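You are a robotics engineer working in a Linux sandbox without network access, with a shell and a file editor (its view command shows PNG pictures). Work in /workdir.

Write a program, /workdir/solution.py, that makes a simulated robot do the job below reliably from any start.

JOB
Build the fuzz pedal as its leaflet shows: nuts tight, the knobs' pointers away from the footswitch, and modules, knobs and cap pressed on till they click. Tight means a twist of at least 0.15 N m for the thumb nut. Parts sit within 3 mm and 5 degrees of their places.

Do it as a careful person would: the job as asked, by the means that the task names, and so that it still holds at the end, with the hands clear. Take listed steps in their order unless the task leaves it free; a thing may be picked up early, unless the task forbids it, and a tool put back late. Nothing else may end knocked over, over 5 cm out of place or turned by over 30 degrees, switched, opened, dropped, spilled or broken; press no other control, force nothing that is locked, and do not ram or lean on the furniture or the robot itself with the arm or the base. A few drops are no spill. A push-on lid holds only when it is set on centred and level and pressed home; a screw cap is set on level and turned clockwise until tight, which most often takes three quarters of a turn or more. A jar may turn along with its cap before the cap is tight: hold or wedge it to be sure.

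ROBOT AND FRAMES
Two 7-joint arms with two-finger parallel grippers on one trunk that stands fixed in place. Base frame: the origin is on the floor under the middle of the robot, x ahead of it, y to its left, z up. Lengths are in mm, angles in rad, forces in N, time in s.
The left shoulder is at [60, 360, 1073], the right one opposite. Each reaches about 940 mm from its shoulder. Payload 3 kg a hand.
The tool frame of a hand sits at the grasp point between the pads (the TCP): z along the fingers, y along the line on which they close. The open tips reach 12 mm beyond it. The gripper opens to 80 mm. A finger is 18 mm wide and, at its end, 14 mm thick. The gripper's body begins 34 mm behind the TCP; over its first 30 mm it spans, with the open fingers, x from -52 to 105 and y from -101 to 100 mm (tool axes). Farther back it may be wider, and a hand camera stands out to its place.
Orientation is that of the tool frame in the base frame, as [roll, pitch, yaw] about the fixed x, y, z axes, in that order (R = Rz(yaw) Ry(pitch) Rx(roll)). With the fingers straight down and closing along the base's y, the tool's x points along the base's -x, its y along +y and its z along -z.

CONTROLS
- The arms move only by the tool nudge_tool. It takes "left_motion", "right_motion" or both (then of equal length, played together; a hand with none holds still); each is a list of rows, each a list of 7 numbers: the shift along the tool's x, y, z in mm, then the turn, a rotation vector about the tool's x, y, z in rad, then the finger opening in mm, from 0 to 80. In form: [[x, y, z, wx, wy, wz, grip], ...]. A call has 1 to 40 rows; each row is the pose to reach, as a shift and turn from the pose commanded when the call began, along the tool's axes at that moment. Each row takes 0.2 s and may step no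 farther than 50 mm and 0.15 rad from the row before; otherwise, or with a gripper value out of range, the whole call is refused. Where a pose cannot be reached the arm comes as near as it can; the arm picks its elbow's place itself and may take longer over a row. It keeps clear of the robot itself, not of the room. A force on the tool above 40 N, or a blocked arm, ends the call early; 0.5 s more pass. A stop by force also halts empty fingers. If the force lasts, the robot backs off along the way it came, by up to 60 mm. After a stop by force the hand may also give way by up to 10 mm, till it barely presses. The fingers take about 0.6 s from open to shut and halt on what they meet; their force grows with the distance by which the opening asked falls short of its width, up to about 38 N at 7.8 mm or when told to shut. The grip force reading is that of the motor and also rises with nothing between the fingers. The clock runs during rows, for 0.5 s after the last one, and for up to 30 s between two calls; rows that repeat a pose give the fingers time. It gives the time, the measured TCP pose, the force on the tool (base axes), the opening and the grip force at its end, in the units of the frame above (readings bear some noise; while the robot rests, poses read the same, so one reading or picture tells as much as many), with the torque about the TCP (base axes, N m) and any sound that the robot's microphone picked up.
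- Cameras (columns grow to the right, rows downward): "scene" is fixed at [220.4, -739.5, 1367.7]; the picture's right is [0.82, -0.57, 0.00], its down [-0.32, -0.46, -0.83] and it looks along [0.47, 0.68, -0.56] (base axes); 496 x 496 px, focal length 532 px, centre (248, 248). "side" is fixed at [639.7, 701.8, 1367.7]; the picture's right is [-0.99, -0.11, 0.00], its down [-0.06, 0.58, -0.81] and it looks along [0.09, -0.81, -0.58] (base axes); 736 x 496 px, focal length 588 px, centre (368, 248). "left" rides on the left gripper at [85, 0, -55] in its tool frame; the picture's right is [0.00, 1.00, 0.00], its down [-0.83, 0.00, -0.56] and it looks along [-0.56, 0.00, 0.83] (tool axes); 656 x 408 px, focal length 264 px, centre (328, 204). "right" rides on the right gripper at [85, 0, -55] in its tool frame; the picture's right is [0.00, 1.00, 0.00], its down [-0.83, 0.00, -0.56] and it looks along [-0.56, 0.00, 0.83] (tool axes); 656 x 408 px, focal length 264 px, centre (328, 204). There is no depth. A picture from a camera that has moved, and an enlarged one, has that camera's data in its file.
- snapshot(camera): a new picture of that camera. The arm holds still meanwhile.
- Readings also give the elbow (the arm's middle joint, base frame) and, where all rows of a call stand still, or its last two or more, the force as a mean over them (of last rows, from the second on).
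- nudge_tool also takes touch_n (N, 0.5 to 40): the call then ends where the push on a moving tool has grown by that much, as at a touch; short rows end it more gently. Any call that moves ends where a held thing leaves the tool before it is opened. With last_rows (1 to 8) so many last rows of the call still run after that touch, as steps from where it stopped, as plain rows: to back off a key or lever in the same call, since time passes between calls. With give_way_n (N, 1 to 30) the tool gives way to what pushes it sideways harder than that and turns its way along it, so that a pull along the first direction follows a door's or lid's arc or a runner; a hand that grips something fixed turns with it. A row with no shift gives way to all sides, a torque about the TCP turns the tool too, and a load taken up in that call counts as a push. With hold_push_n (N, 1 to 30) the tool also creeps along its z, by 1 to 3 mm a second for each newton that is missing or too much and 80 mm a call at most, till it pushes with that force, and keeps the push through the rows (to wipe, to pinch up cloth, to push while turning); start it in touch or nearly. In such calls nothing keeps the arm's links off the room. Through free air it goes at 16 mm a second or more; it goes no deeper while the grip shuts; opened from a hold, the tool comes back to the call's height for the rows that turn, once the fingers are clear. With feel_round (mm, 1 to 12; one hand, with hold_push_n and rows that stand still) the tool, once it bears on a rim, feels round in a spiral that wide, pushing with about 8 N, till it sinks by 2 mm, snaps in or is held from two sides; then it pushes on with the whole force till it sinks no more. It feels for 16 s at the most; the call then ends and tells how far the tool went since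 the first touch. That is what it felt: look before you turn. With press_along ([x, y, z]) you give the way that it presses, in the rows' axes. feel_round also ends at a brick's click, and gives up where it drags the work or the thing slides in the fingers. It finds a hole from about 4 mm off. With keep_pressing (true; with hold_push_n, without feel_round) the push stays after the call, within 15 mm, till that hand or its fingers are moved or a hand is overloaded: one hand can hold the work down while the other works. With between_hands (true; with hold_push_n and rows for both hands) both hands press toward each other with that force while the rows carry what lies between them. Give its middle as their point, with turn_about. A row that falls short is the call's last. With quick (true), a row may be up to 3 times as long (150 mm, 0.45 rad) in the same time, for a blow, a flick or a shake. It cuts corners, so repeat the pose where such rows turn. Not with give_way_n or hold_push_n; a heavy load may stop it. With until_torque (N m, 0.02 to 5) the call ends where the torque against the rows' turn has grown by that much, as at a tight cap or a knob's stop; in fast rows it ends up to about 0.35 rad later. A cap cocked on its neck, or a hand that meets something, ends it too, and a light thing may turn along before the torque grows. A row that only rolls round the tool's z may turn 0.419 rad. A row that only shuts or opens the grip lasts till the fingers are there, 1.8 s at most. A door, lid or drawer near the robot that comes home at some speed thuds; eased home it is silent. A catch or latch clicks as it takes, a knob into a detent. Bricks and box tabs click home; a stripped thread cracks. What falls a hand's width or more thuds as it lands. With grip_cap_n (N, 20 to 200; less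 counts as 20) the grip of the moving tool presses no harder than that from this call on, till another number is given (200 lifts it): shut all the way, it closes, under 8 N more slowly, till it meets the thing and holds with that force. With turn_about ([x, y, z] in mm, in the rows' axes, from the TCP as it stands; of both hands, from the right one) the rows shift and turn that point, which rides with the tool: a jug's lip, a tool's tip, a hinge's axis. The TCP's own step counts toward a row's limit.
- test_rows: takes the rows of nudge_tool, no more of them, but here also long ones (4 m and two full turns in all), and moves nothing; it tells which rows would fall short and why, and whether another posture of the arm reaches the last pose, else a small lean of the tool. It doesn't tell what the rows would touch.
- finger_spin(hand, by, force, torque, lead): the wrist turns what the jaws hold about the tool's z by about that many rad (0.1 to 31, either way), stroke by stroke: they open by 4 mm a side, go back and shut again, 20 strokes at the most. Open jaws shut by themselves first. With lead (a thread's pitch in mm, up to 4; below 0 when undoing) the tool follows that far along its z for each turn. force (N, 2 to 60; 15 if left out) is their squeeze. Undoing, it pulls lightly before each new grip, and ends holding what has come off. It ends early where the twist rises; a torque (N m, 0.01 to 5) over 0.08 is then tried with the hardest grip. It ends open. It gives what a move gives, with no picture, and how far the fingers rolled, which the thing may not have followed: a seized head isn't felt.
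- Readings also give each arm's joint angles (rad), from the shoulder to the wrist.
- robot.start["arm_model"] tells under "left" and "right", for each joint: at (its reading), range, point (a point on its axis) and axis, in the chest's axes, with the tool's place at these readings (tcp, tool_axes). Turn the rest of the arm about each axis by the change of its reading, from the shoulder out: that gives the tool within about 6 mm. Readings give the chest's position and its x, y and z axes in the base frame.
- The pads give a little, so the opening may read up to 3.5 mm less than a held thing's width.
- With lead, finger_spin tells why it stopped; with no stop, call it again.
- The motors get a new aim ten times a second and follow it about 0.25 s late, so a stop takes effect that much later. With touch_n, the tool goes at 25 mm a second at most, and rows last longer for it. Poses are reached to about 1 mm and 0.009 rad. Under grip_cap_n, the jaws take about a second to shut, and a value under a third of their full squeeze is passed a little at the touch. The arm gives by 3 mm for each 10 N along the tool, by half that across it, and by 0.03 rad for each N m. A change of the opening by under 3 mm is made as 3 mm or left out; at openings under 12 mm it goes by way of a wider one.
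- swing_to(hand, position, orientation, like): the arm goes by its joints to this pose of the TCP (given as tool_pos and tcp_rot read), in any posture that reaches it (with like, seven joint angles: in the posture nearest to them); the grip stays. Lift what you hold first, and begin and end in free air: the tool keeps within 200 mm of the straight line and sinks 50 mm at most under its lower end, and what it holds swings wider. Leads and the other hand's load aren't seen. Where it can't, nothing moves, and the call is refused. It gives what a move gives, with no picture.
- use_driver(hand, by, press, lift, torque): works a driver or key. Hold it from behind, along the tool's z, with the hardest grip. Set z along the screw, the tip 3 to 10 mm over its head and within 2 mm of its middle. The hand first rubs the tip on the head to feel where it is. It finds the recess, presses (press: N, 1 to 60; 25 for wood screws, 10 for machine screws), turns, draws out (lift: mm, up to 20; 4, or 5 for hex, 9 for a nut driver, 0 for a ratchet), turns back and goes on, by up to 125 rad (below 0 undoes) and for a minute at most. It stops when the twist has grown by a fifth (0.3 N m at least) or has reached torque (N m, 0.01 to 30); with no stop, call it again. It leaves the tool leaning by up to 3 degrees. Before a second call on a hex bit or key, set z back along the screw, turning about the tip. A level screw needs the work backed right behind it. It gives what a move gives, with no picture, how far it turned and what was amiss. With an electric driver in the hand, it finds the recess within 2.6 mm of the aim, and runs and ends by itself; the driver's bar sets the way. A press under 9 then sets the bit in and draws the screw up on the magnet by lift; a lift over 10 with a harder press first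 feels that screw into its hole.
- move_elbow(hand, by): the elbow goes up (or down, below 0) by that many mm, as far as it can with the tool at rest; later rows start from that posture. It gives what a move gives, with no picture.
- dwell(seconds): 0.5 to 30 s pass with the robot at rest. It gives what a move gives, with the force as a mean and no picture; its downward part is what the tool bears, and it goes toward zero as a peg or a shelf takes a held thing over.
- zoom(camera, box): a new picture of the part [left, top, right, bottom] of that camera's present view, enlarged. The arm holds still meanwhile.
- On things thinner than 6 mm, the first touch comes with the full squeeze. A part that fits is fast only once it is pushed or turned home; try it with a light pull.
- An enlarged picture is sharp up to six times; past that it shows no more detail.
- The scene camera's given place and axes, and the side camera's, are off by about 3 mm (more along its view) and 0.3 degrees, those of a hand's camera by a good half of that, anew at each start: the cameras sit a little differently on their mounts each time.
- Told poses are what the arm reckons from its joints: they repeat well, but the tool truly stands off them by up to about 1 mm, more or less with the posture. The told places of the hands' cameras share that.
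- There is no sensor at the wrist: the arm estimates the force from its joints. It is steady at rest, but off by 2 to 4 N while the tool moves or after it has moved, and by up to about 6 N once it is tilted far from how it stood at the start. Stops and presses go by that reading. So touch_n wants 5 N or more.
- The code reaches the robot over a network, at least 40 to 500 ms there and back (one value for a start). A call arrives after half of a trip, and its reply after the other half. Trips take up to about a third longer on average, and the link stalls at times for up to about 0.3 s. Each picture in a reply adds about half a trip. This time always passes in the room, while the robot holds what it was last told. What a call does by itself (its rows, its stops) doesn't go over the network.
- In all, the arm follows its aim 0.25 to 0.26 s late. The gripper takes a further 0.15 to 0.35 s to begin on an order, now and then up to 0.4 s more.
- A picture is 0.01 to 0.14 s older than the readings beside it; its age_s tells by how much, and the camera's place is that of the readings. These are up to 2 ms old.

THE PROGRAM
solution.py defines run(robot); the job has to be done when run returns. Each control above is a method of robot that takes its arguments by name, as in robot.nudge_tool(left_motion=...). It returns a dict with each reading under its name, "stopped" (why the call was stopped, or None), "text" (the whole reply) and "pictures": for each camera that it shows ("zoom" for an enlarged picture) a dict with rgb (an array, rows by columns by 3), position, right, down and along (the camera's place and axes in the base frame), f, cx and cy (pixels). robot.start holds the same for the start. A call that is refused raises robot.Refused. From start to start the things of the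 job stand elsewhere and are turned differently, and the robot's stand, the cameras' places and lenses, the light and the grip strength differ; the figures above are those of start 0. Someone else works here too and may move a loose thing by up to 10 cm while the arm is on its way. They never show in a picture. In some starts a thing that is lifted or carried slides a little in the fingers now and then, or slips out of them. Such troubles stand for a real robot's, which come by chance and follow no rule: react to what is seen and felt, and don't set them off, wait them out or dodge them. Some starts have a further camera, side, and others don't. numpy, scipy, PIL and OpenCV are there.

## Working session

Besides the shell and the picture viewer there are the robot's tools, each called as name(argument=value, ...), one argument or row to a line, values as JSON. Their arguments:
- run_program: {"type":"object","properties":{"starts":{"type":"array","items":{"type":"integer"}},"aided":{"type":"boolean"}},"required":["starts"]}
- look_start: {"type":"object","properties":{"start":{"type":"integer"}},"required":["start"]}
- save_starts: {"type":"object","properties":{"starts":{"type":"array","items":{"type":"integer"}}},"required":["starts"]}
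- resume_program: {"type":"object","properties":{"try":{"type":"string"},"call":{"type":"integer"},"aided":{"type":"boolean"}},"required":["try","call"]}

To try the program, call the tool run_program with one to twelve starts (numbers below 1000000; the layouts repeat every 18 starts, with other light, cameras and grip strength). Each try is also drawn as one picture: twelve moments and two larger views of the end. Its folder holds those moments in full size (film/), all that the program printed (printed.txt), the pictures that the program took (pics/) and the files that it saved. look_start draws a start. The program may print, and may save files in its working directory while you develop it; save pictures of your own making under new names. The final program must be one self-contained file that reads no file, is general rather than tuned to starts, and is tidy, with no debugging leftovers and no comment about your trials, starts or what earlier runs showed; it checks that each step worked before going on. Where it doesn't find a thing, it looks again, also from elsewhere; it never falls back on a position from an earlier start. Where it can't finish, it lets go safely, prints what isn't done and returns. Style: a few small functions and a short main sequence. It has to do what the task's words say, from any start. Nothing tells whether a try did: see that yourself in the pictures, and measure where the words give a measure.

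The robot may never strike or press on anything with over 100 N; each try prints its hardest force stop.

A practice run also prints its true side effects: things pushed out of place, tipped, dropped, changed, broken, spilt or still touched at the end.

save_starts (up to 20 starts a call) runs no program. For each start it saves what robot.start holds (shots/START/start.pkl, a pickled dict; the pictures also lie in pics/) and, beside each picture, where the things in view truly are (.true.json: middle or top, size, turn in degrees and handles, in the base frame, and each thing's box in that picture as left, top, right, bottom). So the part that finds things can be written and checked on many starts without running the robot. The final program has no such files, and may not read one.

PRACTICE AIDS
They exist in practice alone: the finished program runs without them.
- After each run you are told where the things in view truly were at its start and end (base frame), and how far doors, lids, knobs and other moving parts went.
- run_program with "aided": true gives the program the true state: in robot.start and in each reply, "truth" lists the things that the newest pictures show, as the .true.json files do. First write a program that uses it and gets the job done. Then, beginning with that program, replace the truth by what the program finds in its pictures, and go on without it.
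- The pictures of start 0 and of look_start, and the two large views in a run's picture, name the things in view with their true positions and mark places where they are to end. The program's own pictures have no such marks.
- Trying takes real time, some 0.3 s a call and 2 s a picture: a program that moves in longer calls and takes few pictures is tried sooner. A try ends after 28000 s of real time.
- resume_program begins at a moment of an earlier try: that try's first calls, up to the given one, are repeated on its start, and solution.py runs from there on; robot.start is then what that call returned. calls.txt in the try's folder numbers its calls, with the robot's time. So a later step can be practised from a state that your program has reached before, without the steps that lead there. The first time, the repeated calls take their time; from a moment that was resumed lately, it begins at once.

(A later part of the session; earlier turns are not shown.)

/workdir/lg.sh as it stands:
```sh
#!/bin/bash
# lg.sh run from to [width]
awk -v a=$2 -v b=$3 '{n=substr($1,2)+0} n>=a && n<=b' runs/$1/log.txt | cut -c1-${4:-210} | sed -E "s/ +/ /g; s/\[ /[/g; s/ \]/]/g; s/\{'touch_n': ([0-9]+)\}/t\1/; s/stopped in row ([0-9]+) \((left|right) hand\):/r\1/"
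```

View /tmp/m.png

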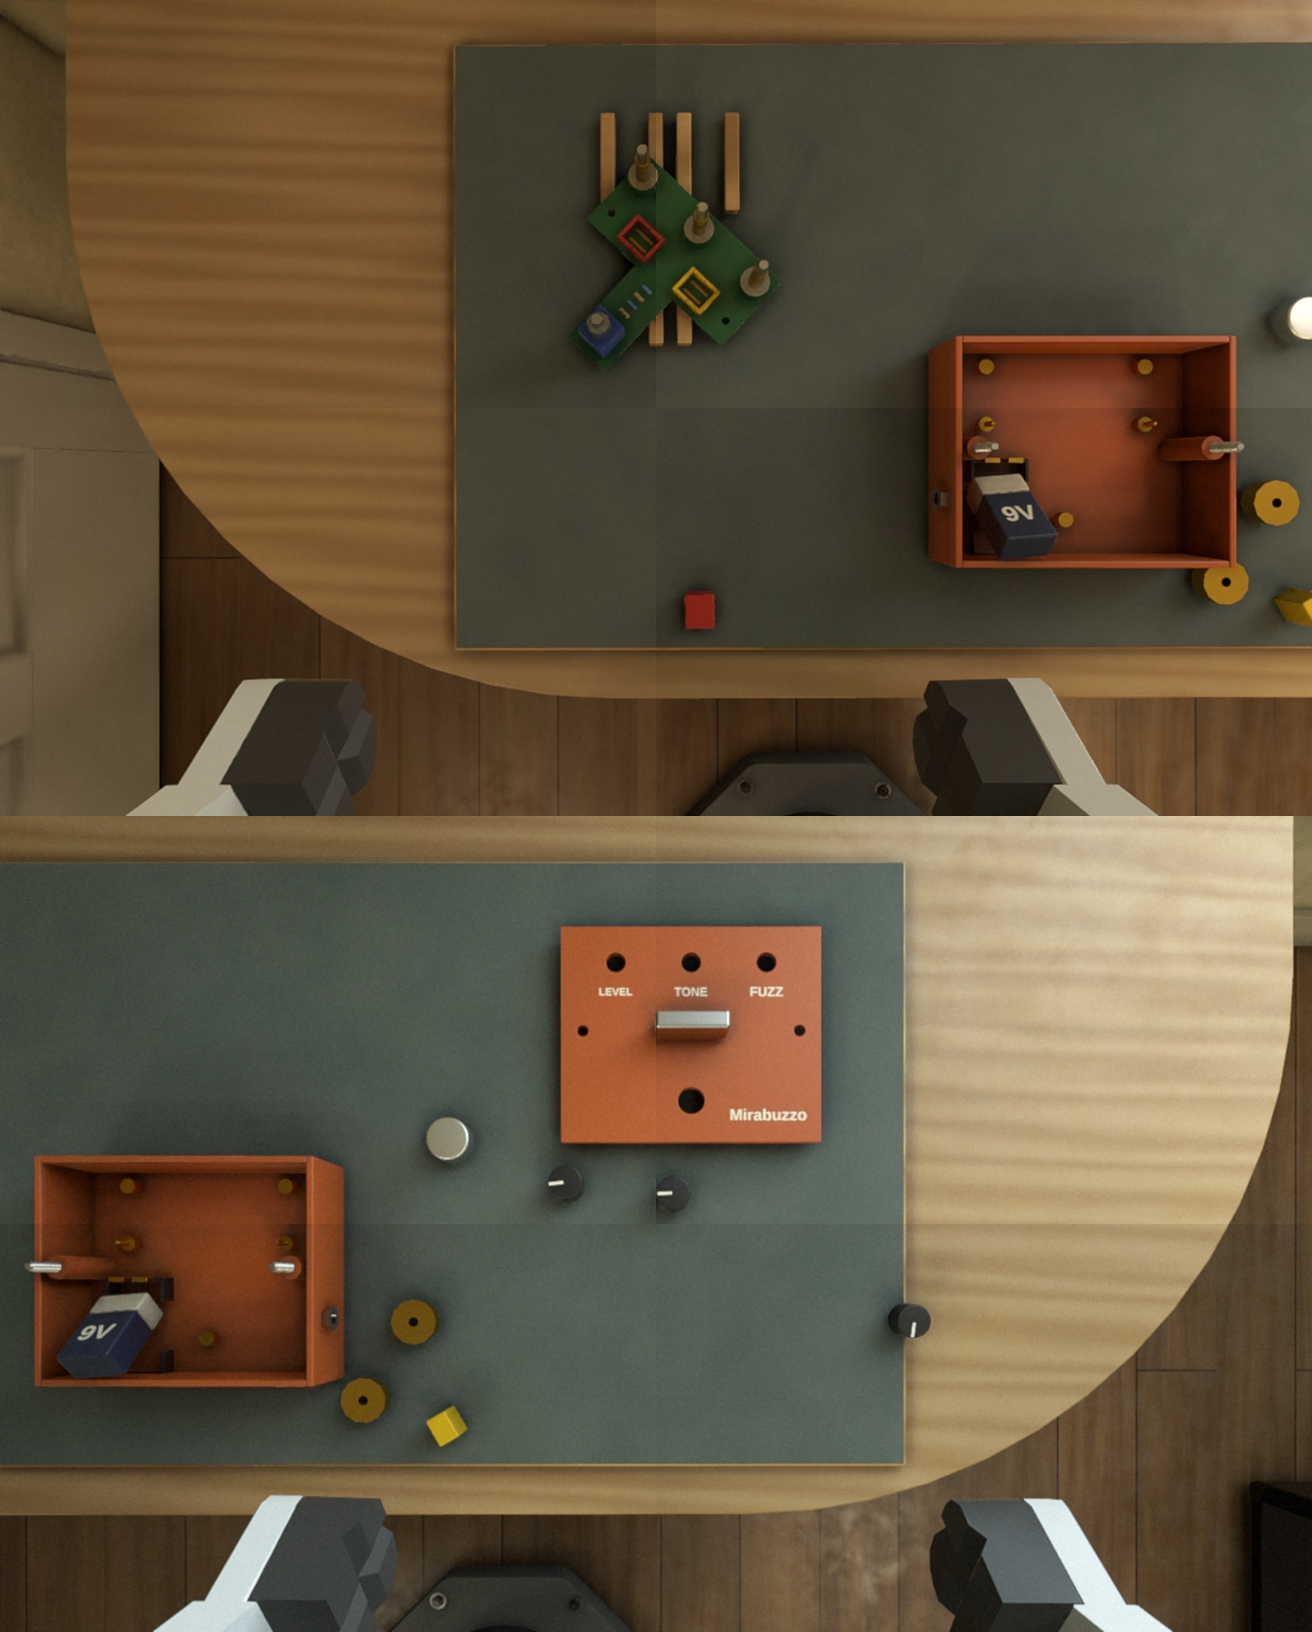

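```bash
cd /workdir; g(){ ./lg.sh "$@" | grep -v "^\[[0-9]* [0-9]*s\] [lr] " | grep -E "TROUBLE|locate|fit |refind|TAKE|TOOK|REFIND|FEEL|INSERTED|$K"; echo; }; K=zzz; g 039_start44 16 40; K="knob \[" ; g 039_start44 384 470; K="board \["; g 039_start48 88 150; g 039_start53 84 112; K=zzz; g 039_start42 388 420
```

```text
[16 17s] TAKE red [630.26 33.45 754.97]
[20 47s] locate red r 0.10 m 0.01 [648.75 29.78 748.28] yaw 91.5 lean 0.0 d [18.48 -3.68 2.81] [0. -0. -0.] | T [-14.3 -90.2 3.8] yaw 19 tilt 90
[20 47s] TROUBLE the red is not where it was attempt>draw_pedal_near>shift_pedal>move_aside>take>approach>look
[35 64s] TAKE yellow [695.83 33.55 755.18]
[39 92s] locate yellow r 2.40 m 1.00 [705.54 28.61 754.24] yaw 154.3 lean 90.3 d [1.14 -0.83 -0.99] [-0. 0. -0.] | T [1. -0.3 0.2] yaw -25 tilt 90

[384 837s] refind knob m 0.94/1 [729.32 3.43 793.1] yaw -1.6 lean 1.0 d [0.75 0.85 1.28] [0.9 -0.5 -0.2] | T [0.3 1.3 0.4] yaw -2 tilt 0
[384 837s] TAKE knob [696.85 -300.44 748.45]
[388 847s] locate knob r 1.48 m 0.48 [696.79 -297.1 740.64] yaw 129.2 lean 0.0 d [-0.06 3.33 0.48] [-0. 0. -0.] | T [1.8 -1.1 -2.1] yaw 129 tilt 28
[391 851s] fit knob m 0.10 [696.78 -297.33 740.99] yaw 128.9 lean 0.1 d [-0.01 -0.23 0.35] [0. -0. -0.3] | T [1.8 -1.3 -1.7] yaw 129 tilt 28
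[391 851s] TROUBLE the knob is not where it was attempt>mount>put_in>fetch>take>required
[405 865s] knob [728.71 2.49 800.13] yaw -1.4 lean 0.0 True
[405 865s] knob [729.74 44.48 800.13] yaw -1.4 lean 0.0 True
[405 865s] knob [697.49 -300.17 748.79] yaw 134.5 lean 0.2 
[405 865s] TAKE knob [697.49 -300.17 748.79]
[408 882s] locate knob r 1.51 m 0.49 [696.56 -297.18 740.57] yaw 129.7 lean 0.0 d [-0.93 2.98 0.07] [-0. 0. 0.] | T [1.6 -1.2 -2.1] yaw 129 tilt 28
[411 885s] fit knob m 0.29 [696.63 -297.68 741.69] yaw 132.1 lean 0.1 d [0.07 -0.5 1.12] [0. 0. 2.4] | T [1.6 -1.7 -1.] yaw 129 tilt 28
[411 885s] TROUBLE the knob is not where it was attempt>mount>put_in>fetch>take>required
[425 900s] knob [728.98 2.37 800.15] yaw -1.4 lean 0.0 True
[425 900s] knob [729.99 44.35 800.14] yaw -1.4 lean 0.0 True
[425 900s] knob [697.61 -300.38 748.77] yaw 132.8 lean 0.1 
[425 900s] TAKE knob [697.61 -300.38 748.77]
[428 916s] locate knob r 1.53 m 0.49 [696.97 -296.89 740.44] yaw 129.6 lean 0.0 d [-0.64 3.48 -0.04] [0. -0. -0.] | T [2. -0.9 -2.3] yaw 129 tilt 28
[431 921s] fit knob m 0.12 [696.99 -296.69 740.37] yaw 129.8 lean 0.0 d [0.02 0.21 -0.07] [0. 0. 0.3] | T [2. -0.7 -2.3] yaw 129 tilt 28
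[431 921s] TROUBLE the knob is not where it was attempt>mount>put_in>fetch>take>required
[445 934s] knob [728.87 2.55 800.15] yaw -1.4 lean 0.0 True
[445 934s] knob [729.92 44.53 800.14] yaw -1.4 lean 0.0 True
[445 934s] knob [697.5 -300.94 748.28] yaw 131.9 lean 0.3 
[445 934s] TAKE knob [697.5 -300.94 748.28]
[448 950s] locate knob r 1.49 m 0.49 [696.14 -296.62 740.71] yaw 133.0 lean 0.1 d [-1.36 4.32 0.73] [0. -0. 0.] | T [1.1 -0.6 -2.] yaw 129 tilt 28
[451 954s] fit knob m 0.33 [696.44 -297.78 742.11] yaw 133.1 lean 0.1 d [0.29 -1.17 1.4] [0.1 -0. 0.1] | T [1.4 -1.8 -0.6] yaw 129 tilt 28
[454 959s] TOOK right w 18.8 cost 0.17 tilt 0.01 final
[455 959s] refind knob m 0.82/3 [696.8 -293.25 745.04] yaw 133.3 lean 27.7 d [0.12 0.53 1.8] [27.6 -1.3 0.3] | T [-0.4 -2.1 1.4] yaw 134 tilt 27
[459 968s] refind knob m 0.95/1 [727.74 -39.68 817.5] yaw -1.0 lean 0.4 d [0.05 -0.02 -0.04] [-0.3 -0.1 0.4] | T [-0.3 0.4 1.8] yaw 3 tilt 1
[460 968s] refind shut case m 0.81/2 [689.15 3.04 786.97] yaw -1.8 lean 0.0 d [0.27 -0.5 0.08] [0. -0. -0.4] | T [0.1 -1. -19.8] yaw -1 tilt 0
[463 972s] refind knob m 0.96/1 [727.67 -39.6 814.01] yaw -1.5 lean 0.3 d [-0.01 -0.01 -0.01] [-0. 0.1 0.4] | T [-0.3 0.4 1.3] yaw 2 tilt 1
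[464 972s] refind shut case m 0.92/2 [688.94 3. 787.] yaw -1.6 lean 0.0 d [-0.2 -0.04 0.03] [-0. -0. 0.2] | T [-0.1 -1. -19.7] yaw -1 tilt 0
[467 996s] FEEL [-1.4 3. -10.9] F [-5.1 1.5 11.5] the right tool went since the first touch: [1.1, 0.9, -0.6]
[467 996s] INSERTED knob [-0.6 2.61 2.23] yaw -0.1 lean 0.4

[89 175s] refind case m 0.84/3 [685.25 20.89 747.94] yaw -0.3 lean 0.0 d [-3.58 0.47 -0.04] [0. -0. -0.1] | T [-0.8 -0.1 -0.1] yaw 0 tilt 0
[90 175s] refind battery m 0.94/1 [655.93 58.32 754.28] yaw -0.4 lean 0.4 d [0.2 -0.79 0.34] [0.3 -0.1 -0.] | T [-1.4 -0.7 -0.2] yaw 0 tilt 0
[90 175s] TAKE board [838.8 176.09 778.52]
[93 182s] locate board r 1.37 m 0.41 [838.23 174.44 750.65] yaw 144.4 lean 7.3 d [-1.08 1.91 -6.12] [0. 0. 0.] | T [-1.3 1. -5.6] yaw 143 tilt 0
[93 182s] TROUBLE the board is not where it was attempt>mount>put_in>fetch>take>approach>look
[107 194s] board [838.93 176.14 778.67] yaw 142.7 lean 0.2 
[107 194s] TAKE board [838.93 176.14 778.67]
[110 220s] locate board r 1.47 m 0.50 [838.52 173.84 751.16] yaw 143.0 lean 3.8 d [-1.21 0.02 -5.59] [-0. 0. -0.] | T [-1.3 -0.8 -4.9] yaw 143 tilt 0
[113 225s] fit board m 0.49 [838.73 174.37 752.63] yaw 143.1 lean 2.8 d [0.18 0.12 1.5] [1.1 -0.1 0.1] | T [-1.1 -0.7 -3.4] yaw 143 tilt 0
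[116 230s] TOOK left w 7.7 cost 0.17 tilt 0.05 aside [754.72 250.54 747.94] yaw 180.0 lean 0.0
[122 239s] TAKE board [753.22 250.54 769.94]
[124 242s] locate board r 1.15 m 0.34 [768.59 236.4 747.82] yaw 160.0 lean 0.4 d [13.85 -13.53 -0.13] [-0. -0. -0.] | T [0.1 2. -0.2] yaw 160 tilt 0
[124 242s] TROUBLE the board is not where it was attempt>mount>put_in>fetch>take>approach>look
[139 259s] board [765.95 234.8 770.01] yaw 159.9 lean 0.1 
[139 259s] TAKE board [765.95 234.8 770.01]
[143 286s] locate board r 1.87 m 0.84 [767.76 233.81 748.08] yaw 159.9 lean 0.0 d [0.39 -0.47 0.07] [0. -0. -0.] | T [-0.7 -0.7 0.1] yaw 160 tilt 0
[146 290s] fit board m 0.82 [767.86 233.93 747.94] yaw 159.9 lean 0.0 d [0.12 0.1 -0.14] [0. 0. 0.] | T [-0.5 -0.6 -0.1] yaw 160 tilt 0
[149 295s] TOOK left w 18 cost 0.10 tilt 0.00 final
[150 295s] refind board m 0.85/2 [767.61 233.61 747.88] yaw 159.6 lean 0.0 d [-0.05 -0.04 -0.06] [-0.1 -0.1 -0.3] | T [0.2 -0.9 -0.1] yaw 160 tilt 0

[84 152s] refind battery m 0.99/1 [659.79 38.18 754.34] yaw 0.1 lean 0.2 d [-0.45 -0.35 0.39] [0. -0.2 -0.1] | T [-1.5 0.2 -0.1] yaw 0 tilt 0
[84 152s] TAKE board [863. 326.09 777.59]
[87 158s] locate board r 1.42 m 0.36 [870.74 326.01 748.7] yaw -160.0 lean 0.2 d [6.29 -0.52 -6.89] [-0. -0. -0.] | T [5.3 -0.4 -6.3] yaw -165 tilt 9
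[87 158s] TROUBLE the board is not where it was attempt>mount>put_in>fetch>take>approach>look
[102 176s] board [863.48 327.44 776.69] yaw -165.6 lean 8.5 
[102 176s] TAKE board [863.48 327.44 776.69]
[105 204s] locate board r 1.80 m 0.83 [865.44 323.34 755.17] yaw -165.7 lean 8.7 d [0.59 -1.13 0.29] [-0. 0. 0.] | T [0.1 0.3 -0.] yaw -165 tilt 9
[108 209s] fit board m 0.81 [865.58 323.53 755.32] yaw -165.7 lean 8.7 d [0.13 0.19 0.15] [0. -0.1 -0.] | T [0.2 0.5 0.1] yaw -165 tilt 9
[111 214s] TOOK left w 7.7 cost 0.21 tilt 0.03 aside [753.85 351.02 747.85] yaw 180.0 lean 0.0

[388 835s] refind knob m 0.93/2 [727.8 -44.55 793.27] yaw -0.4 lean 0.5 d [0.46 -2.47 1.28] [-0.4 -0.3 -0.8] | T [-0.2 -1.5 0.6] yaw 0 tilt 0
[388 835s] TAKE cap [783.7 -153.37 753.88]
[390 839s] locate cap r 2.01 m 0.88 [783.48 -153.52 747.57] yaw -5.6 lean 0.2 d [-0.22 -0.16 0.28] [-0. -0. 0.] | T [-0.5 -0.5 0.2] yaw 67 tilt 0
[393 843s] fit cap m 0.03 [783.5 -153.47 747.52] yaw -6.8 lean 0.3 d [0.03 0.03 -0.05] [0.1 0.1 -1.3] | T [-84.5 15.5 0.1] yaw 85 tilt 0
[393 843s] TROUBLE the cap is not where it was attempt>mount>put_in>fetch>take>required
[407 858s] TAKE cap [867.06 -169. 754.17]
[411 874s] locate cap r 1.89 m 0.86 [866.45 -168.78 747.31] yaw -4.1 lean 0.2 d [-0.63 0.22 -0.26] [0. 0. 0.] | T [-1.6 0.2 -0.1] yaw 85 tilt 0
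[414 878s] fit cap m 0.86 [866.41 -168.83 747.36] yaw -6.7 lean 0.2 d [-0.04 -0.04 0.05] [0. -0. -2.6] | T [-1.6 0.2 -0.] yaw 85 tilt 0
[417 884s] TOOK right w 24.1 cost 0.56 tilt 0.30 aside [737.78 -194.32 748.04] yaw -0.0 lean 0.0
```

```bash
cd /workdir; ./lg.sh 039_start43 528 660 230 | grep -v "^\[[0-9]* [0-9]*s\] [lr] [0-9]* .*g 80" | grep -vE "^\[[0-9]* [0-9]*s\] (case|board|battery|red|yellow|lid|nut|knob) " | cut -c1-220
```

```text
[528 1049s] refind cap m 0.76/2 [651.24 8.37 818.07] yaw -1.8 lean 0.3 d [-0.02 0.07 0.01] [-0.1 -0.2 0.1] | T [-0.8 1.4 -0.3] yaw 60 tilt 1
[529 1049s] refind shut case m 0.67/2 [689.85 7.41 787.05] yaw -1.5 lean 0.1 d [1.65 0.49 0.02] [0. -0. 0.3] | T [-0.2 1.4 -19.7] yaw -2 tilt 0
[530 1052s] r 3 [653.39 7.98 834.16] e [-0.08 -0.27 -0.4] [-5. -2. 4.] F [0.9 0.1 -1.4] g 0.0 22.3 q 
[531 1053s] r 4 [653.39 8.08 829.46] e [-0.08 -0.17 -0.1] [3. 3. 3.] F [0. -0.1 -0.4] g 0.0 22.3 t8 q 
[532 1053s] refind cap m 0.82/3 [655.79 8.03 817.27] yaw -1.3 lean 31.3 d [6.47 -0.25 3.14] [0.9 31.1 0.1] | T [6.2 0.9 2.9] yaw 61 tilt 2
[533 1053s] refind shut case m 0.75/2 [689.73 7.15 787.] yaw -1.4 lean 0.1 d [-0.13 -0.26 -0.04] [-0. 0. 0.2] | T [-0.3 1.2 -19.7] yaw -2 tilt 0
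[534 1058s] r 11 [644.69 8.58 815.75] e [0.32 0.39 0.37] [-0. 0. -3.] F [-0.5 -0.5 -0.2] g 0.0 22.3 t8 q 
[535 1060s] r 24 [644.49 8.58 815.35] e [0.12 0.39 14.97] [-0. 2. -3.] F [-0.7 -0.1 1.1] g 0.0 22.3 t6 r7 TOUCH q 
[536 1077s] FEEL [3.7 -0.2 -1.4] F [-2.1 0.2 7.3] the right tool went since the first touch: [3.3, -0.6, -1.0]
[537 1078s] r 3 [649.19 8.28 823.65] e [1. -0.1 -3.35] [6. -5. -9.] F [-1. -0.7 -0.6] g 0.0 22.3 q 
[538 1079s] r 3 [643.69 7.38 826.55] e [-0.68 -0.81 -0.83] [-3. 2. -2.] F [0.4 0.1 0.2] g 0.0 22.3 q 
[539 1079s] refind cap m 0.55/3 [642.31 7.7 810.97] yaw -1.1 lean 24.2 d [-6.92 0.14 -6.78] [0.1 24.1 0.3] | T [-2. 1.7 -1.] yaw 61 tilt 15
[540 1079s] refind shut case m 0.66/2 [691.4 6.6 787.11] yaw -1.8 lean 0.0 d [1.68 -0.55 0.1] [-0. -0. -0.4] | T [1.4 0.6 -19.6] yaw -2 tilt 0
[541 1083s] r 6 [648.96 8.09 832.65] e [-0.31 0.24 -0.22] [-1. 5. 4.] F [0.1 -1.2 -0.1] g 0.0 22.3 q 
[542 1084s] r 4 [648.76 7.59 827.25] e [-0.51 -0.26 -0.62] [-1. 7. 4.] F [0.1 0.4 -1.1] g 0.0 22.3 t8 q 
[543 1084s] refind cap m 0.63/3 [658.3 6.85 813.94] yaw -1.3 lean 9.2 d [5.31 -0.18 1.13] [-0.3 8.8 0.4] | T [3.4 0.9 -0.5] yaw 55 tilt 39
[544 1084s] refind shut case m 0.49/3 [689.01 6.99 787.31] yaw -1.1 lean 0.0 d [-2.39 0.4 0.2] [0. 0. 0.7] | T [-1. 1. -19.4] yaw -2 tilt 0
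[545 1088s] r 9 [639.94 7.97 818.39] e [-0.72 0.08 0.16] [2. -6. -5.] F [-0.8 -0.8 -0.5] g 0.0 22.3 t8 q 
[546 1090s] r 24 [639.14 8.07 815.39] e [-1.52 0.18 12.16] [3. -4. -3.] F [-0.9 -0.9 0.1] g 0.0 22.3 t6 r6 TOUCH q 
[547 1106s] FEEL [4.5 -1.2 -3.3] F [-8.1 -3. 1.6] the right tool went since the first touch: [4.2, -1.2, -3.6]
[548 1108s] r 3 [646.04 6.37 825.49] e [2.4 -0.5 -0.86] [1. -2. -0.] F [-0.7 -0.6 -0.9] g 0.0 22.3 q 
[549 1109s] r 3 [640.34 7.87 830.29] e [-0.32 -0.02 0.06] [3. 3. -2.] F [0.2 -1.8 -0.2] g 0.0 22.3 q 
[550 1109s] refind cap m 0.71/3 [651.72 7.32 818.48] yaw -1.1 lean 0.4 d [0.06 -0.02 0.11] [-0.2 0.1 0.1] | T [3.8 1.3 0.1] yaw 51 tilt 48
[551 1109s] refind shut case m 0.52/3 [692.98 5.92 787.26] yaw -0.2 lean 0.0 d [3.97 -1.07 -0.06] [0. -0. 0.9] | T [-1. 0.9 -19.5] yaw -1 tilt 0
[552 1111s] r 3 [644.34 6.53 830.31] e [-0.2 0.46 0.26] [2. -5. -0.] F [-0.3 -1.4 -0.3] g 0.0 22.3 q 
[553 1113s] r 4 [644.84 6.23 824.61] e [0.3 0.16 -0.44] [-4. 3. -1.] F [-1. -0.5 -1.5] g 0.0 22.3 t8 q 
[554 1113s] refind cap m 0.71/2 [656.02 6.4 813.38] yaw -0.3 lean 0.3 d [0.01 -0.01 0.] [-0.1 0. 0.] | T [4. 1.4 -0.] yaw 52 tilt 48
[555 1113s] refind shut case m 0.63/3 [692.75 6.03 787.28] yaw -0.4 lean 0.0 d [-0.23 0.11 0.03] [-0. -0. -0.2] | T [-1.3 1. -19.5] yaw -1 tilt 0
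[556 1116s] r 6 [644.49 6.91 817.86] e [0.2 0.56 -0.21] [-6. 2. 2.] F [-0.8 -0.6 -1.1] g 0.0 22.3 t8 q 
[557 1118s] r 24 [642.89 6.91 813.76] e [-1.4 0.56 10.69] [-6. 2. 3.] F [-2. -1.2 0.5] g 0.0 22.3 t6 r8 TOUCH q 
[558 1135s] FEEL [6.7 0.6 -1.2] F [-6.9 -1.6 1.6] the right tool went since the first touch: [6.3, 0.4, -1.7]
[559 1136s] r 3 [652.29 6.91 825.56] e [2.7 -0.6 -0.71] [12. -1. -10.] F [-0.1 -1. -0.2] g 0.0 22.3 q 
[560 1137s] r 3 [644.69 6.21 830.46] e [0.4 -0.14 0.39] [0. 3. 2.] F [-0.7 -1.7 -0.6] g 0.0 22.3 q 
[561 1137s] refind cap m 0.69/2 [656.02 5.86 818.52] yaw -0.4 lean 0.1 d [0.02 0. 0.02] [-0. -0.2 -0.] | T [4. 0.9 0.1] yaw 52 tilt 48
[562 1137s] refind shut case m 0.57/3 [697.22 7.75 787.43] yaw 0.8 lean 0.1 d [4.47 1.71 0.15] [-0. 0. 1.2] | T [-2.8 2.8 -19.3] yaw -1 tilt 0
[563 1140s] r 3 [648.67 6.73 830.29] e [-0.11 -0.29 0.04] [-0. 1. -5.] F [-0.4 -0.3 0.2] g 0.0 22.3 q 
[564 1141s] r 4 [648.37 6.83 825.29] e [-0.41 -0.19 0.04] [-1. 1. -8.] F [-0.6 -1.5 -0.8] g 0.0 22.3 t8 q 
[565 1141s] refind cap m 0.68/2 [659.97 7.34 814.02] yaw 0.6 lean 0.0 d [0. 0. -0.] [0. -0.1 -0.] | T [4. 1.3 0.6] yaw 53 tilt 48
[566 1141s] refind shut case m 0.76/3 [697.14 7.2 787.46] yaw -0.4 lean 0.1 d [-0.08 -0.55 0.03] [-0. 0. -1.3] | T [-2.9 2.2 -19.3] yaw -1 tilt 0
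[567 1144s] r 6 [648.21 7.9 818.8] e [-0.49 0.36 0.5] [6. 4. 2.] F [-0.4 -1.2 0.] g 0.0 22.3 t8 q 
[568 1148s] r 25 [648.71 7.5 811.2] e [0.01 -0.04 7.9] [7. -1. 1.] F [-0.2 -1.6 1.4] g 0.0 22.3 t6 r15 TOUCH q 
[569 1165s] FEEL [4.6 -1.9 -0.3] F [-7.1 -0.6 8.1] the right tool went since the first touch: [4.2, -2.4, -0.2]
[569 1165s] TROUBLE the cap does not go into its place attempt>mount>put_in>insert
[570 1166s] r 2 [653.31 5.6 810.9] e [0. 0. 0.] [-0. 0. 0.] F [-7.4 -0.6 8.5] g 0.0 22.3 q 
[571 1167s] r 4 [655.21 3.4 829.6] e [1.9 -2.2 -2.57] [13. 1. -13.] F [-0.8 -1.2 -0.3] g 0.0 22.3 q 
[572 1168s] r 5 [593.71 88.6 832.8] e [0.87 0.75 0.63] [3. 2. 1.] F [0.5 -2.1 -0.2] g 0.0 22.3 q 
[573 1170s] r 4 [593.51 88.2 774.5] e [0.67 0.35 0.07] [3. 2. 1.] F [0.2 0. -0.1] g 0.0 22.3 q 
[574 1171s] r 5 [593.61 88.3 767.8] e [0.77 0.45 0.37] [3. 2. 1.] F [-1.3 -0.9 -0.1] g 0.0 22.3 t9 q 
[575 1173s] r 9 [593.41 88.5 766.6] e [0.57 0.65 5.17] [3. 2. 1.] F [-1.1 -0.1 0.4] g 0.0 22.3 t7 r5 TOUCH q 
[576 1174s] r 2 [593.41 88.5 766.6] e [0. 0. 0.] [-0. 0. -0.] F [-1. -0.6 -0.4] g 30.3 30.4 q 
[577 1176s] r 6 [593.71 88.3 791.] e [0.3 -0.2 -0.6] [-0. 0. -0.] F [-0.9 -1. -1.9] g 30.3 30.4 q 
[578 1178s] r 6 [593.21 88.2 899.6] e [-0.5 -0.1 -0.4] [-1. 0. -1.] F [0.2 -0.1 -0.5] g 30.3 30.4 q 
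[593 1194s] SURVEY mat [752.86 86.14 747.58] yaw -0.1 lean 0.0
[593 1194s] cap [605.77 85.49 753.58] yaw -0.3 lean 0.2 
[593 1194s] TAKE cap [605.77 85.49 753.58]
[595 1206s] l 20 [615.75 129.88 894.56] e [-0.03 0.09 0.42] [2. 2. -2.] F [-0.5 2.5 0.8] g 30.1 29.9 q [0.3 0.3 0.1 -0.2 0.5 -0.4]
[596 1208s] l 10 [605.55 86.38 827.56] e [-0.24 0.86 -0.02] [-1. -1. -2.] F [2.4 2. 1.3] g 30.1 29.9 q [0.5 0.5 -0. 0. 0.6 0.4]
[597 1208s] locate cap r 1.82 m 0.69 [605.01 85.9 747.76] yaw 5.4 lean 0.2 d [-0.78 0.41 0.78] [0. -0. 0.] | T [-0. -0.1 0.4] yaw 58 tilt 0
[598 1210s] l 3 [604.8 86.42 808.75] e [-0.17 0.53 0.38] [-5. 2. -2.] F [1.2 2.5 1.4] g 30.1 29.9 q 
[599 1212s] l 6 [604.8 86.12 783.75] e [-0.17 0.23 0.38] [0. -4. -2.] F [0.5 2.8 0.7] g 30.1 29.9 t10 q 
[600 1212s] fit cap m 0.71 [605.19 85.97 747.6] yaw 9.9 lean 0.4 d [0.15 0.06 -0.17] [0. -0.3 4.5] | T [0.1 -0. 0.2] yaw 58 tilt 0
[601 1213s] l 5 [605.08 86.2 775.13] e [0.01 0.25 -0.07] [2. 3. -5.] F [-0.8 3.4 0.7] g 30.1 29.9 t8 q 
[602 1215s] l 6 [605.18 86.2 763.53] e [0.11 0.25 0.33] [2. 2. -5.] F [-0.9 3.9 0.4] g 30.1 29.9 t8 q 
[603 1216s] l 2 [605.18 86.2 763.53] e [0. 0. 0.] [0. -0. 2.] F [-1.2 4.5 0.5] g 0.0 23.0 q 
[603 1216s] TOOK left w 24.1 cost 0.01 tilt 0.01 final
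[604 1216s] refind cap m 0.91/2 [605.44 86.12 747.38] yaw 9.8 lean 1.0 d [0.08 0.33 0.01] [0.2 -0.6 -0.] | T [0.3 0.1 -1.] yaw 58 tilt 0
[605 1218s] l 7 [604.99 86.31 828.09] e [-0.3 0.3 -0.35] [-0. 2. -0.] F [-0.1 2. -0.1] g 0.0 23.0 q 
[606 1220s] l 5 [667.79 3.41 835.09] e [0.34 -0.02 0.47] [-2. 0. -2.] F [-0.8 2.8 0.1] g 0.0 23.0 q 
[607 1220s] refind cap m 0.83/2 [667.62 3.76 819.44] yaw -0.6 lean 0.1 d [0.02 0.04 0.] [-0. -0.1 -0.] | T [-0.4 -0.2 0.] yaw 47 tilt 1
[608 1220s] refind shut case m 0.79/2 [704.33 3.44 787.53] yaw -0.5 lean 0.0 d [0.03 0.28 0.06] [0. -0. -0.] | T [0.3 -0.6 -19.2] yaw -1 tilt 0
[609 1223s] l 3 [667.5 3.79 834.84] e [0.03 0.11 0.16] [-1. -2. -0.] F [-0.8 2.7 0.1] g 0.0 23.0 q 
[610 1224s] l 4 [667.4 4.19 830.14] e [-0.07 0.51 0.46] [1. -2. -0.] F [-0.7 2.4 1.] g 0.0 23.0 t8 q 
[611 1224s] refind cap m 0.80/3 [671.68 3.92 816.84] yaw -0.6 lean 31.9 d [7.71 -0.09 1.55] [0.4 32. 0.] | T [8.2 -0.1 1.4] yaw 47 tilt 1
[612 1224s] refind shut case m 0.71/2 [704.47 3.52 787.52] yaw -0.4 lean 0.0 d [0.14 0.08 -0.02] [0. 0. 0.1] | T [0.5 -0.5 -19.2] yaw -1 tilt 0
[613 1228s] l 11 [657.08 4.15 816.21] e [0.16 0.36 0.29] [-3. 3. 1.] F [1.7 2.9 0.7] g 0.0 23.0 t8 q 
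[614 1230s] l 24 [656.78 3.95 815.41] e [-0.14 0.16 14.49] [-3. 3. 1.] F [1.5 2.9 1.7] g 0.0 23.0 t6 r6 TOUCH q 
[615 1247s] FEEL [2.4 -2.7 -2.] F [-0.6 6.9 9.7] the left tool went since the first touch: [1.5, -2.5, -1.7]
[616 1248s] l 3 [657.88 -1.05 824.51] e [-1.3 -2.3 -2.97] [-12. 0. 8.] F [-0.1 3.1 2.8] g 0.0 23.0 q 
[617 1250s] l 3 [657.28 3.15 828.11] e [0.36 -0.64 0.19] [0. -2. 3.] F [-0.3 2.5 0.6] g 0.0 23.0 q 
[618 1250s] REFIND FAILED cap best 0.42 [667.38 3.17 818.65] yaw -0.3 lean 0.1 d [0. 0. 0.] [0. -0. -0.] | T [5.4 -0.8 5.2] yaw 43 tilt 31
[618 1250s] TROUBLE the cap is not seen where it should be attempt>mount>put_in>insert>see_held>refind>required
[619 1251s] l 2 [656.8 3.11 827.79] e [0. 0. 0.] [-0. 0. 0.] F [-0.5 2.4 0.6] g 0.0 23.0 q 
[620 1252s] l 5 [594.5 84.41 825.49] e [-0.23 0.36 0.67] [5. 3. -2.] F [0.1 3.1 1.4] g 0.0 23.0 q 
[621 1254s] l 4 [595. 84.01 766.89] e [0.27 -0.04 0.21] [-0. 1. 0.] F [0.3 2.2 0.8] g 0.0 23.0 q 
[622 1255s] l 5 [594.7 84.01 766.39] e [-0.03 -0.04 6.71] [-0. 1. 0.] F [-0.7 3.4 2.2] g 0.0 23.0 t9 r3 TOUCH q 
[623 1256s] l 2 [594.7 84.01 766.39] e [0. 0. 0.] [-0. -0. 0.] F [0. 2.8 1.1] g 31.0 31.1 q 
[624 1258s] l 6 [595.3 84.31 790.99] e [0.6 0.3 -0.4] [-0. -0. 0.] F [1.2 2.4 0.4] g 31.0 31.1 q 
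[625 1260s] l 6 [595.4 84.11 899.89] e [0.1 -0.2 -0.11] [-0. -0. 0.] F [-0.2 1.6 0.2] g 31.0 31.1 q 
[640 1275s] SURVEY mat [752.86 86.14 747.58] yaw -0.1 lean 0.0
[640 1275s] cap [605.12 85.55 753.19] yaw -1.0 lean 0.2 
[640 1275s] TAKE cap [605.12 85.55 753.19]
[642 1287s] l 20 [613.06 121.51 880.63] e [-0.23 0.43 -0.37] [-4. -4. 1.] F [0. 2.9 1.] g 30.1 30.6 q [0.9 0.4 -0.5 0.3 0.5 -0.7]
[643 1289s] l 8 [605.06 85.81 827.23] e [-0.08 0.23 0.03] [-3. -2. -2.] F [-1.1 -0.4 0.4] g 30.1 30.6 q 
[644 1289s] locate cap r 1.91 m 0.77 [604.87 86.11 747.57] yaw 6.0 lean 0.1 d [-0.27 0.58 0.98] [-0. 0. 0.] | T [-0.1 0.1 0.2] yaw 57 tilt 0
[645 1291s] l 3 [604.7 86.19 808.14] e [-0.14 0.05 -0.03] [-1. -2. -5.] F [0.6 1.7 -0.4] g 30.1 30.6 q 
[646 1292s] l 6 [604.8 85.79 783.34] e [-0.04 -0.35 0.17] [-1. -2. -5.] F [-0.6 2. 2.3] g 30.1 30.6 t10 q 
[647 1292s] fit cap m 0.80 [604.9 86.01 747.51] yaw 4.5 lean 0.5 d [-0.01 -0.08 -0.07] [-0.1 -0.3 -1.5] | T [-0.2 0. 0.1] yaw 57 tilt 0
[648 1294s] l 5 [605.07 85.74 775.07] e [0.29 -0.34 -0.03] [3. 2. 5.] F [-1. 2.1 1.6] g 30.1 30.6 t8 q 
[649 1296s] l 6 [604.87 86.34 762.97] e [0.09 0.26 -0.13] [3. 4. -3.] F [-0.9 2.5 1.8] g 30.1 30.6 t8 q 
[650 1297s] l 2 [604.77 86.34 762.97] e [-0.1 0. 0.] [0. 0. -0.] F [-1.1 2.8 1.7] g 0.0 22.3 q 
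[650 1297s] TOOK left w 24.1 cost 0.02 tilt 0.00 final
[651 1297s] refind cap m 0.93/1 [605.32 86.18 747.31] yaw 4.5 lean 1.0 d [0.07 0.33 0.02] [0. -0.5 0.] | T [0.2 -0.8 -1.1] yaw 57 tilt 0
[652 1299s] l 7 [604.75 86.59 827.36] e [-0.3 0.4 -0.66] [0. 0. 0.] F [0.1 0.6 -0.3] g 0.0 22.3 q 
[653 1301s] l 5 [667.75 3.19 834.26] e [-0.4 0.36 0.05] [2. -2. 5.] F [-0.1 -0.2 0.4] g 0.0 22.3 q 
[654 1301s] refind cap m 0.91/2 [667.35 3.17 819.12] yaw -0.0 lean 0.4 d [-0.02 0.05 0.] [-0.1 -0.3 0.] | T [0.3 0.2 -0.3] yaw 52 tilt 1
[655 1301s] refind shut case m 0.71/2 [705.27 3.02 787.71] yaw -0.3 lean 0.0 d [0.14 0.34 0.19] [-0. 0. 0.] | T [0.3 0. -19.] yaw 0 tilt 0
[656 1303s] l 3 [668.71 3.25 834.36] e [0.35 0.14 -0.04] [-5. -3. -4.] F [1. 0.5 0.1] g 0.0 22.3 q 
[657 1305s] l 4 [668.31 2.65 829.26] e [-0.05 -0.46 -0.14] [-5. -3. -4.] F [0.7 1.1 1.] g 0.0 22.3 t8 q 
[658 1305s] refind cap m 0.61/3 [668.4 2.73 813.82] yaw -0.5 lean 0.2 d [0.02 -0.05 -0.01] [0.1 0.2 -0.] | T [0.4 -0.2 -0.6] yaw 52 tilt 1
[659 1305s] refind shut case m 0.80/3 [705.38 1.89 787.69] yaw -0.3 lean 0.1 d [0.11 -1.13 -0.02] [0. 0. 0.] | T [0.4 -1.1 -19.1] yaw 0 tilt 0
[660 1308s] l 6 [668.46 2.22 822.58] e [0.03 0.19 0.19] [-3. 1. -4.] F [0.6 1. 0.9] g 0.0 22.3 t8 q 
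```

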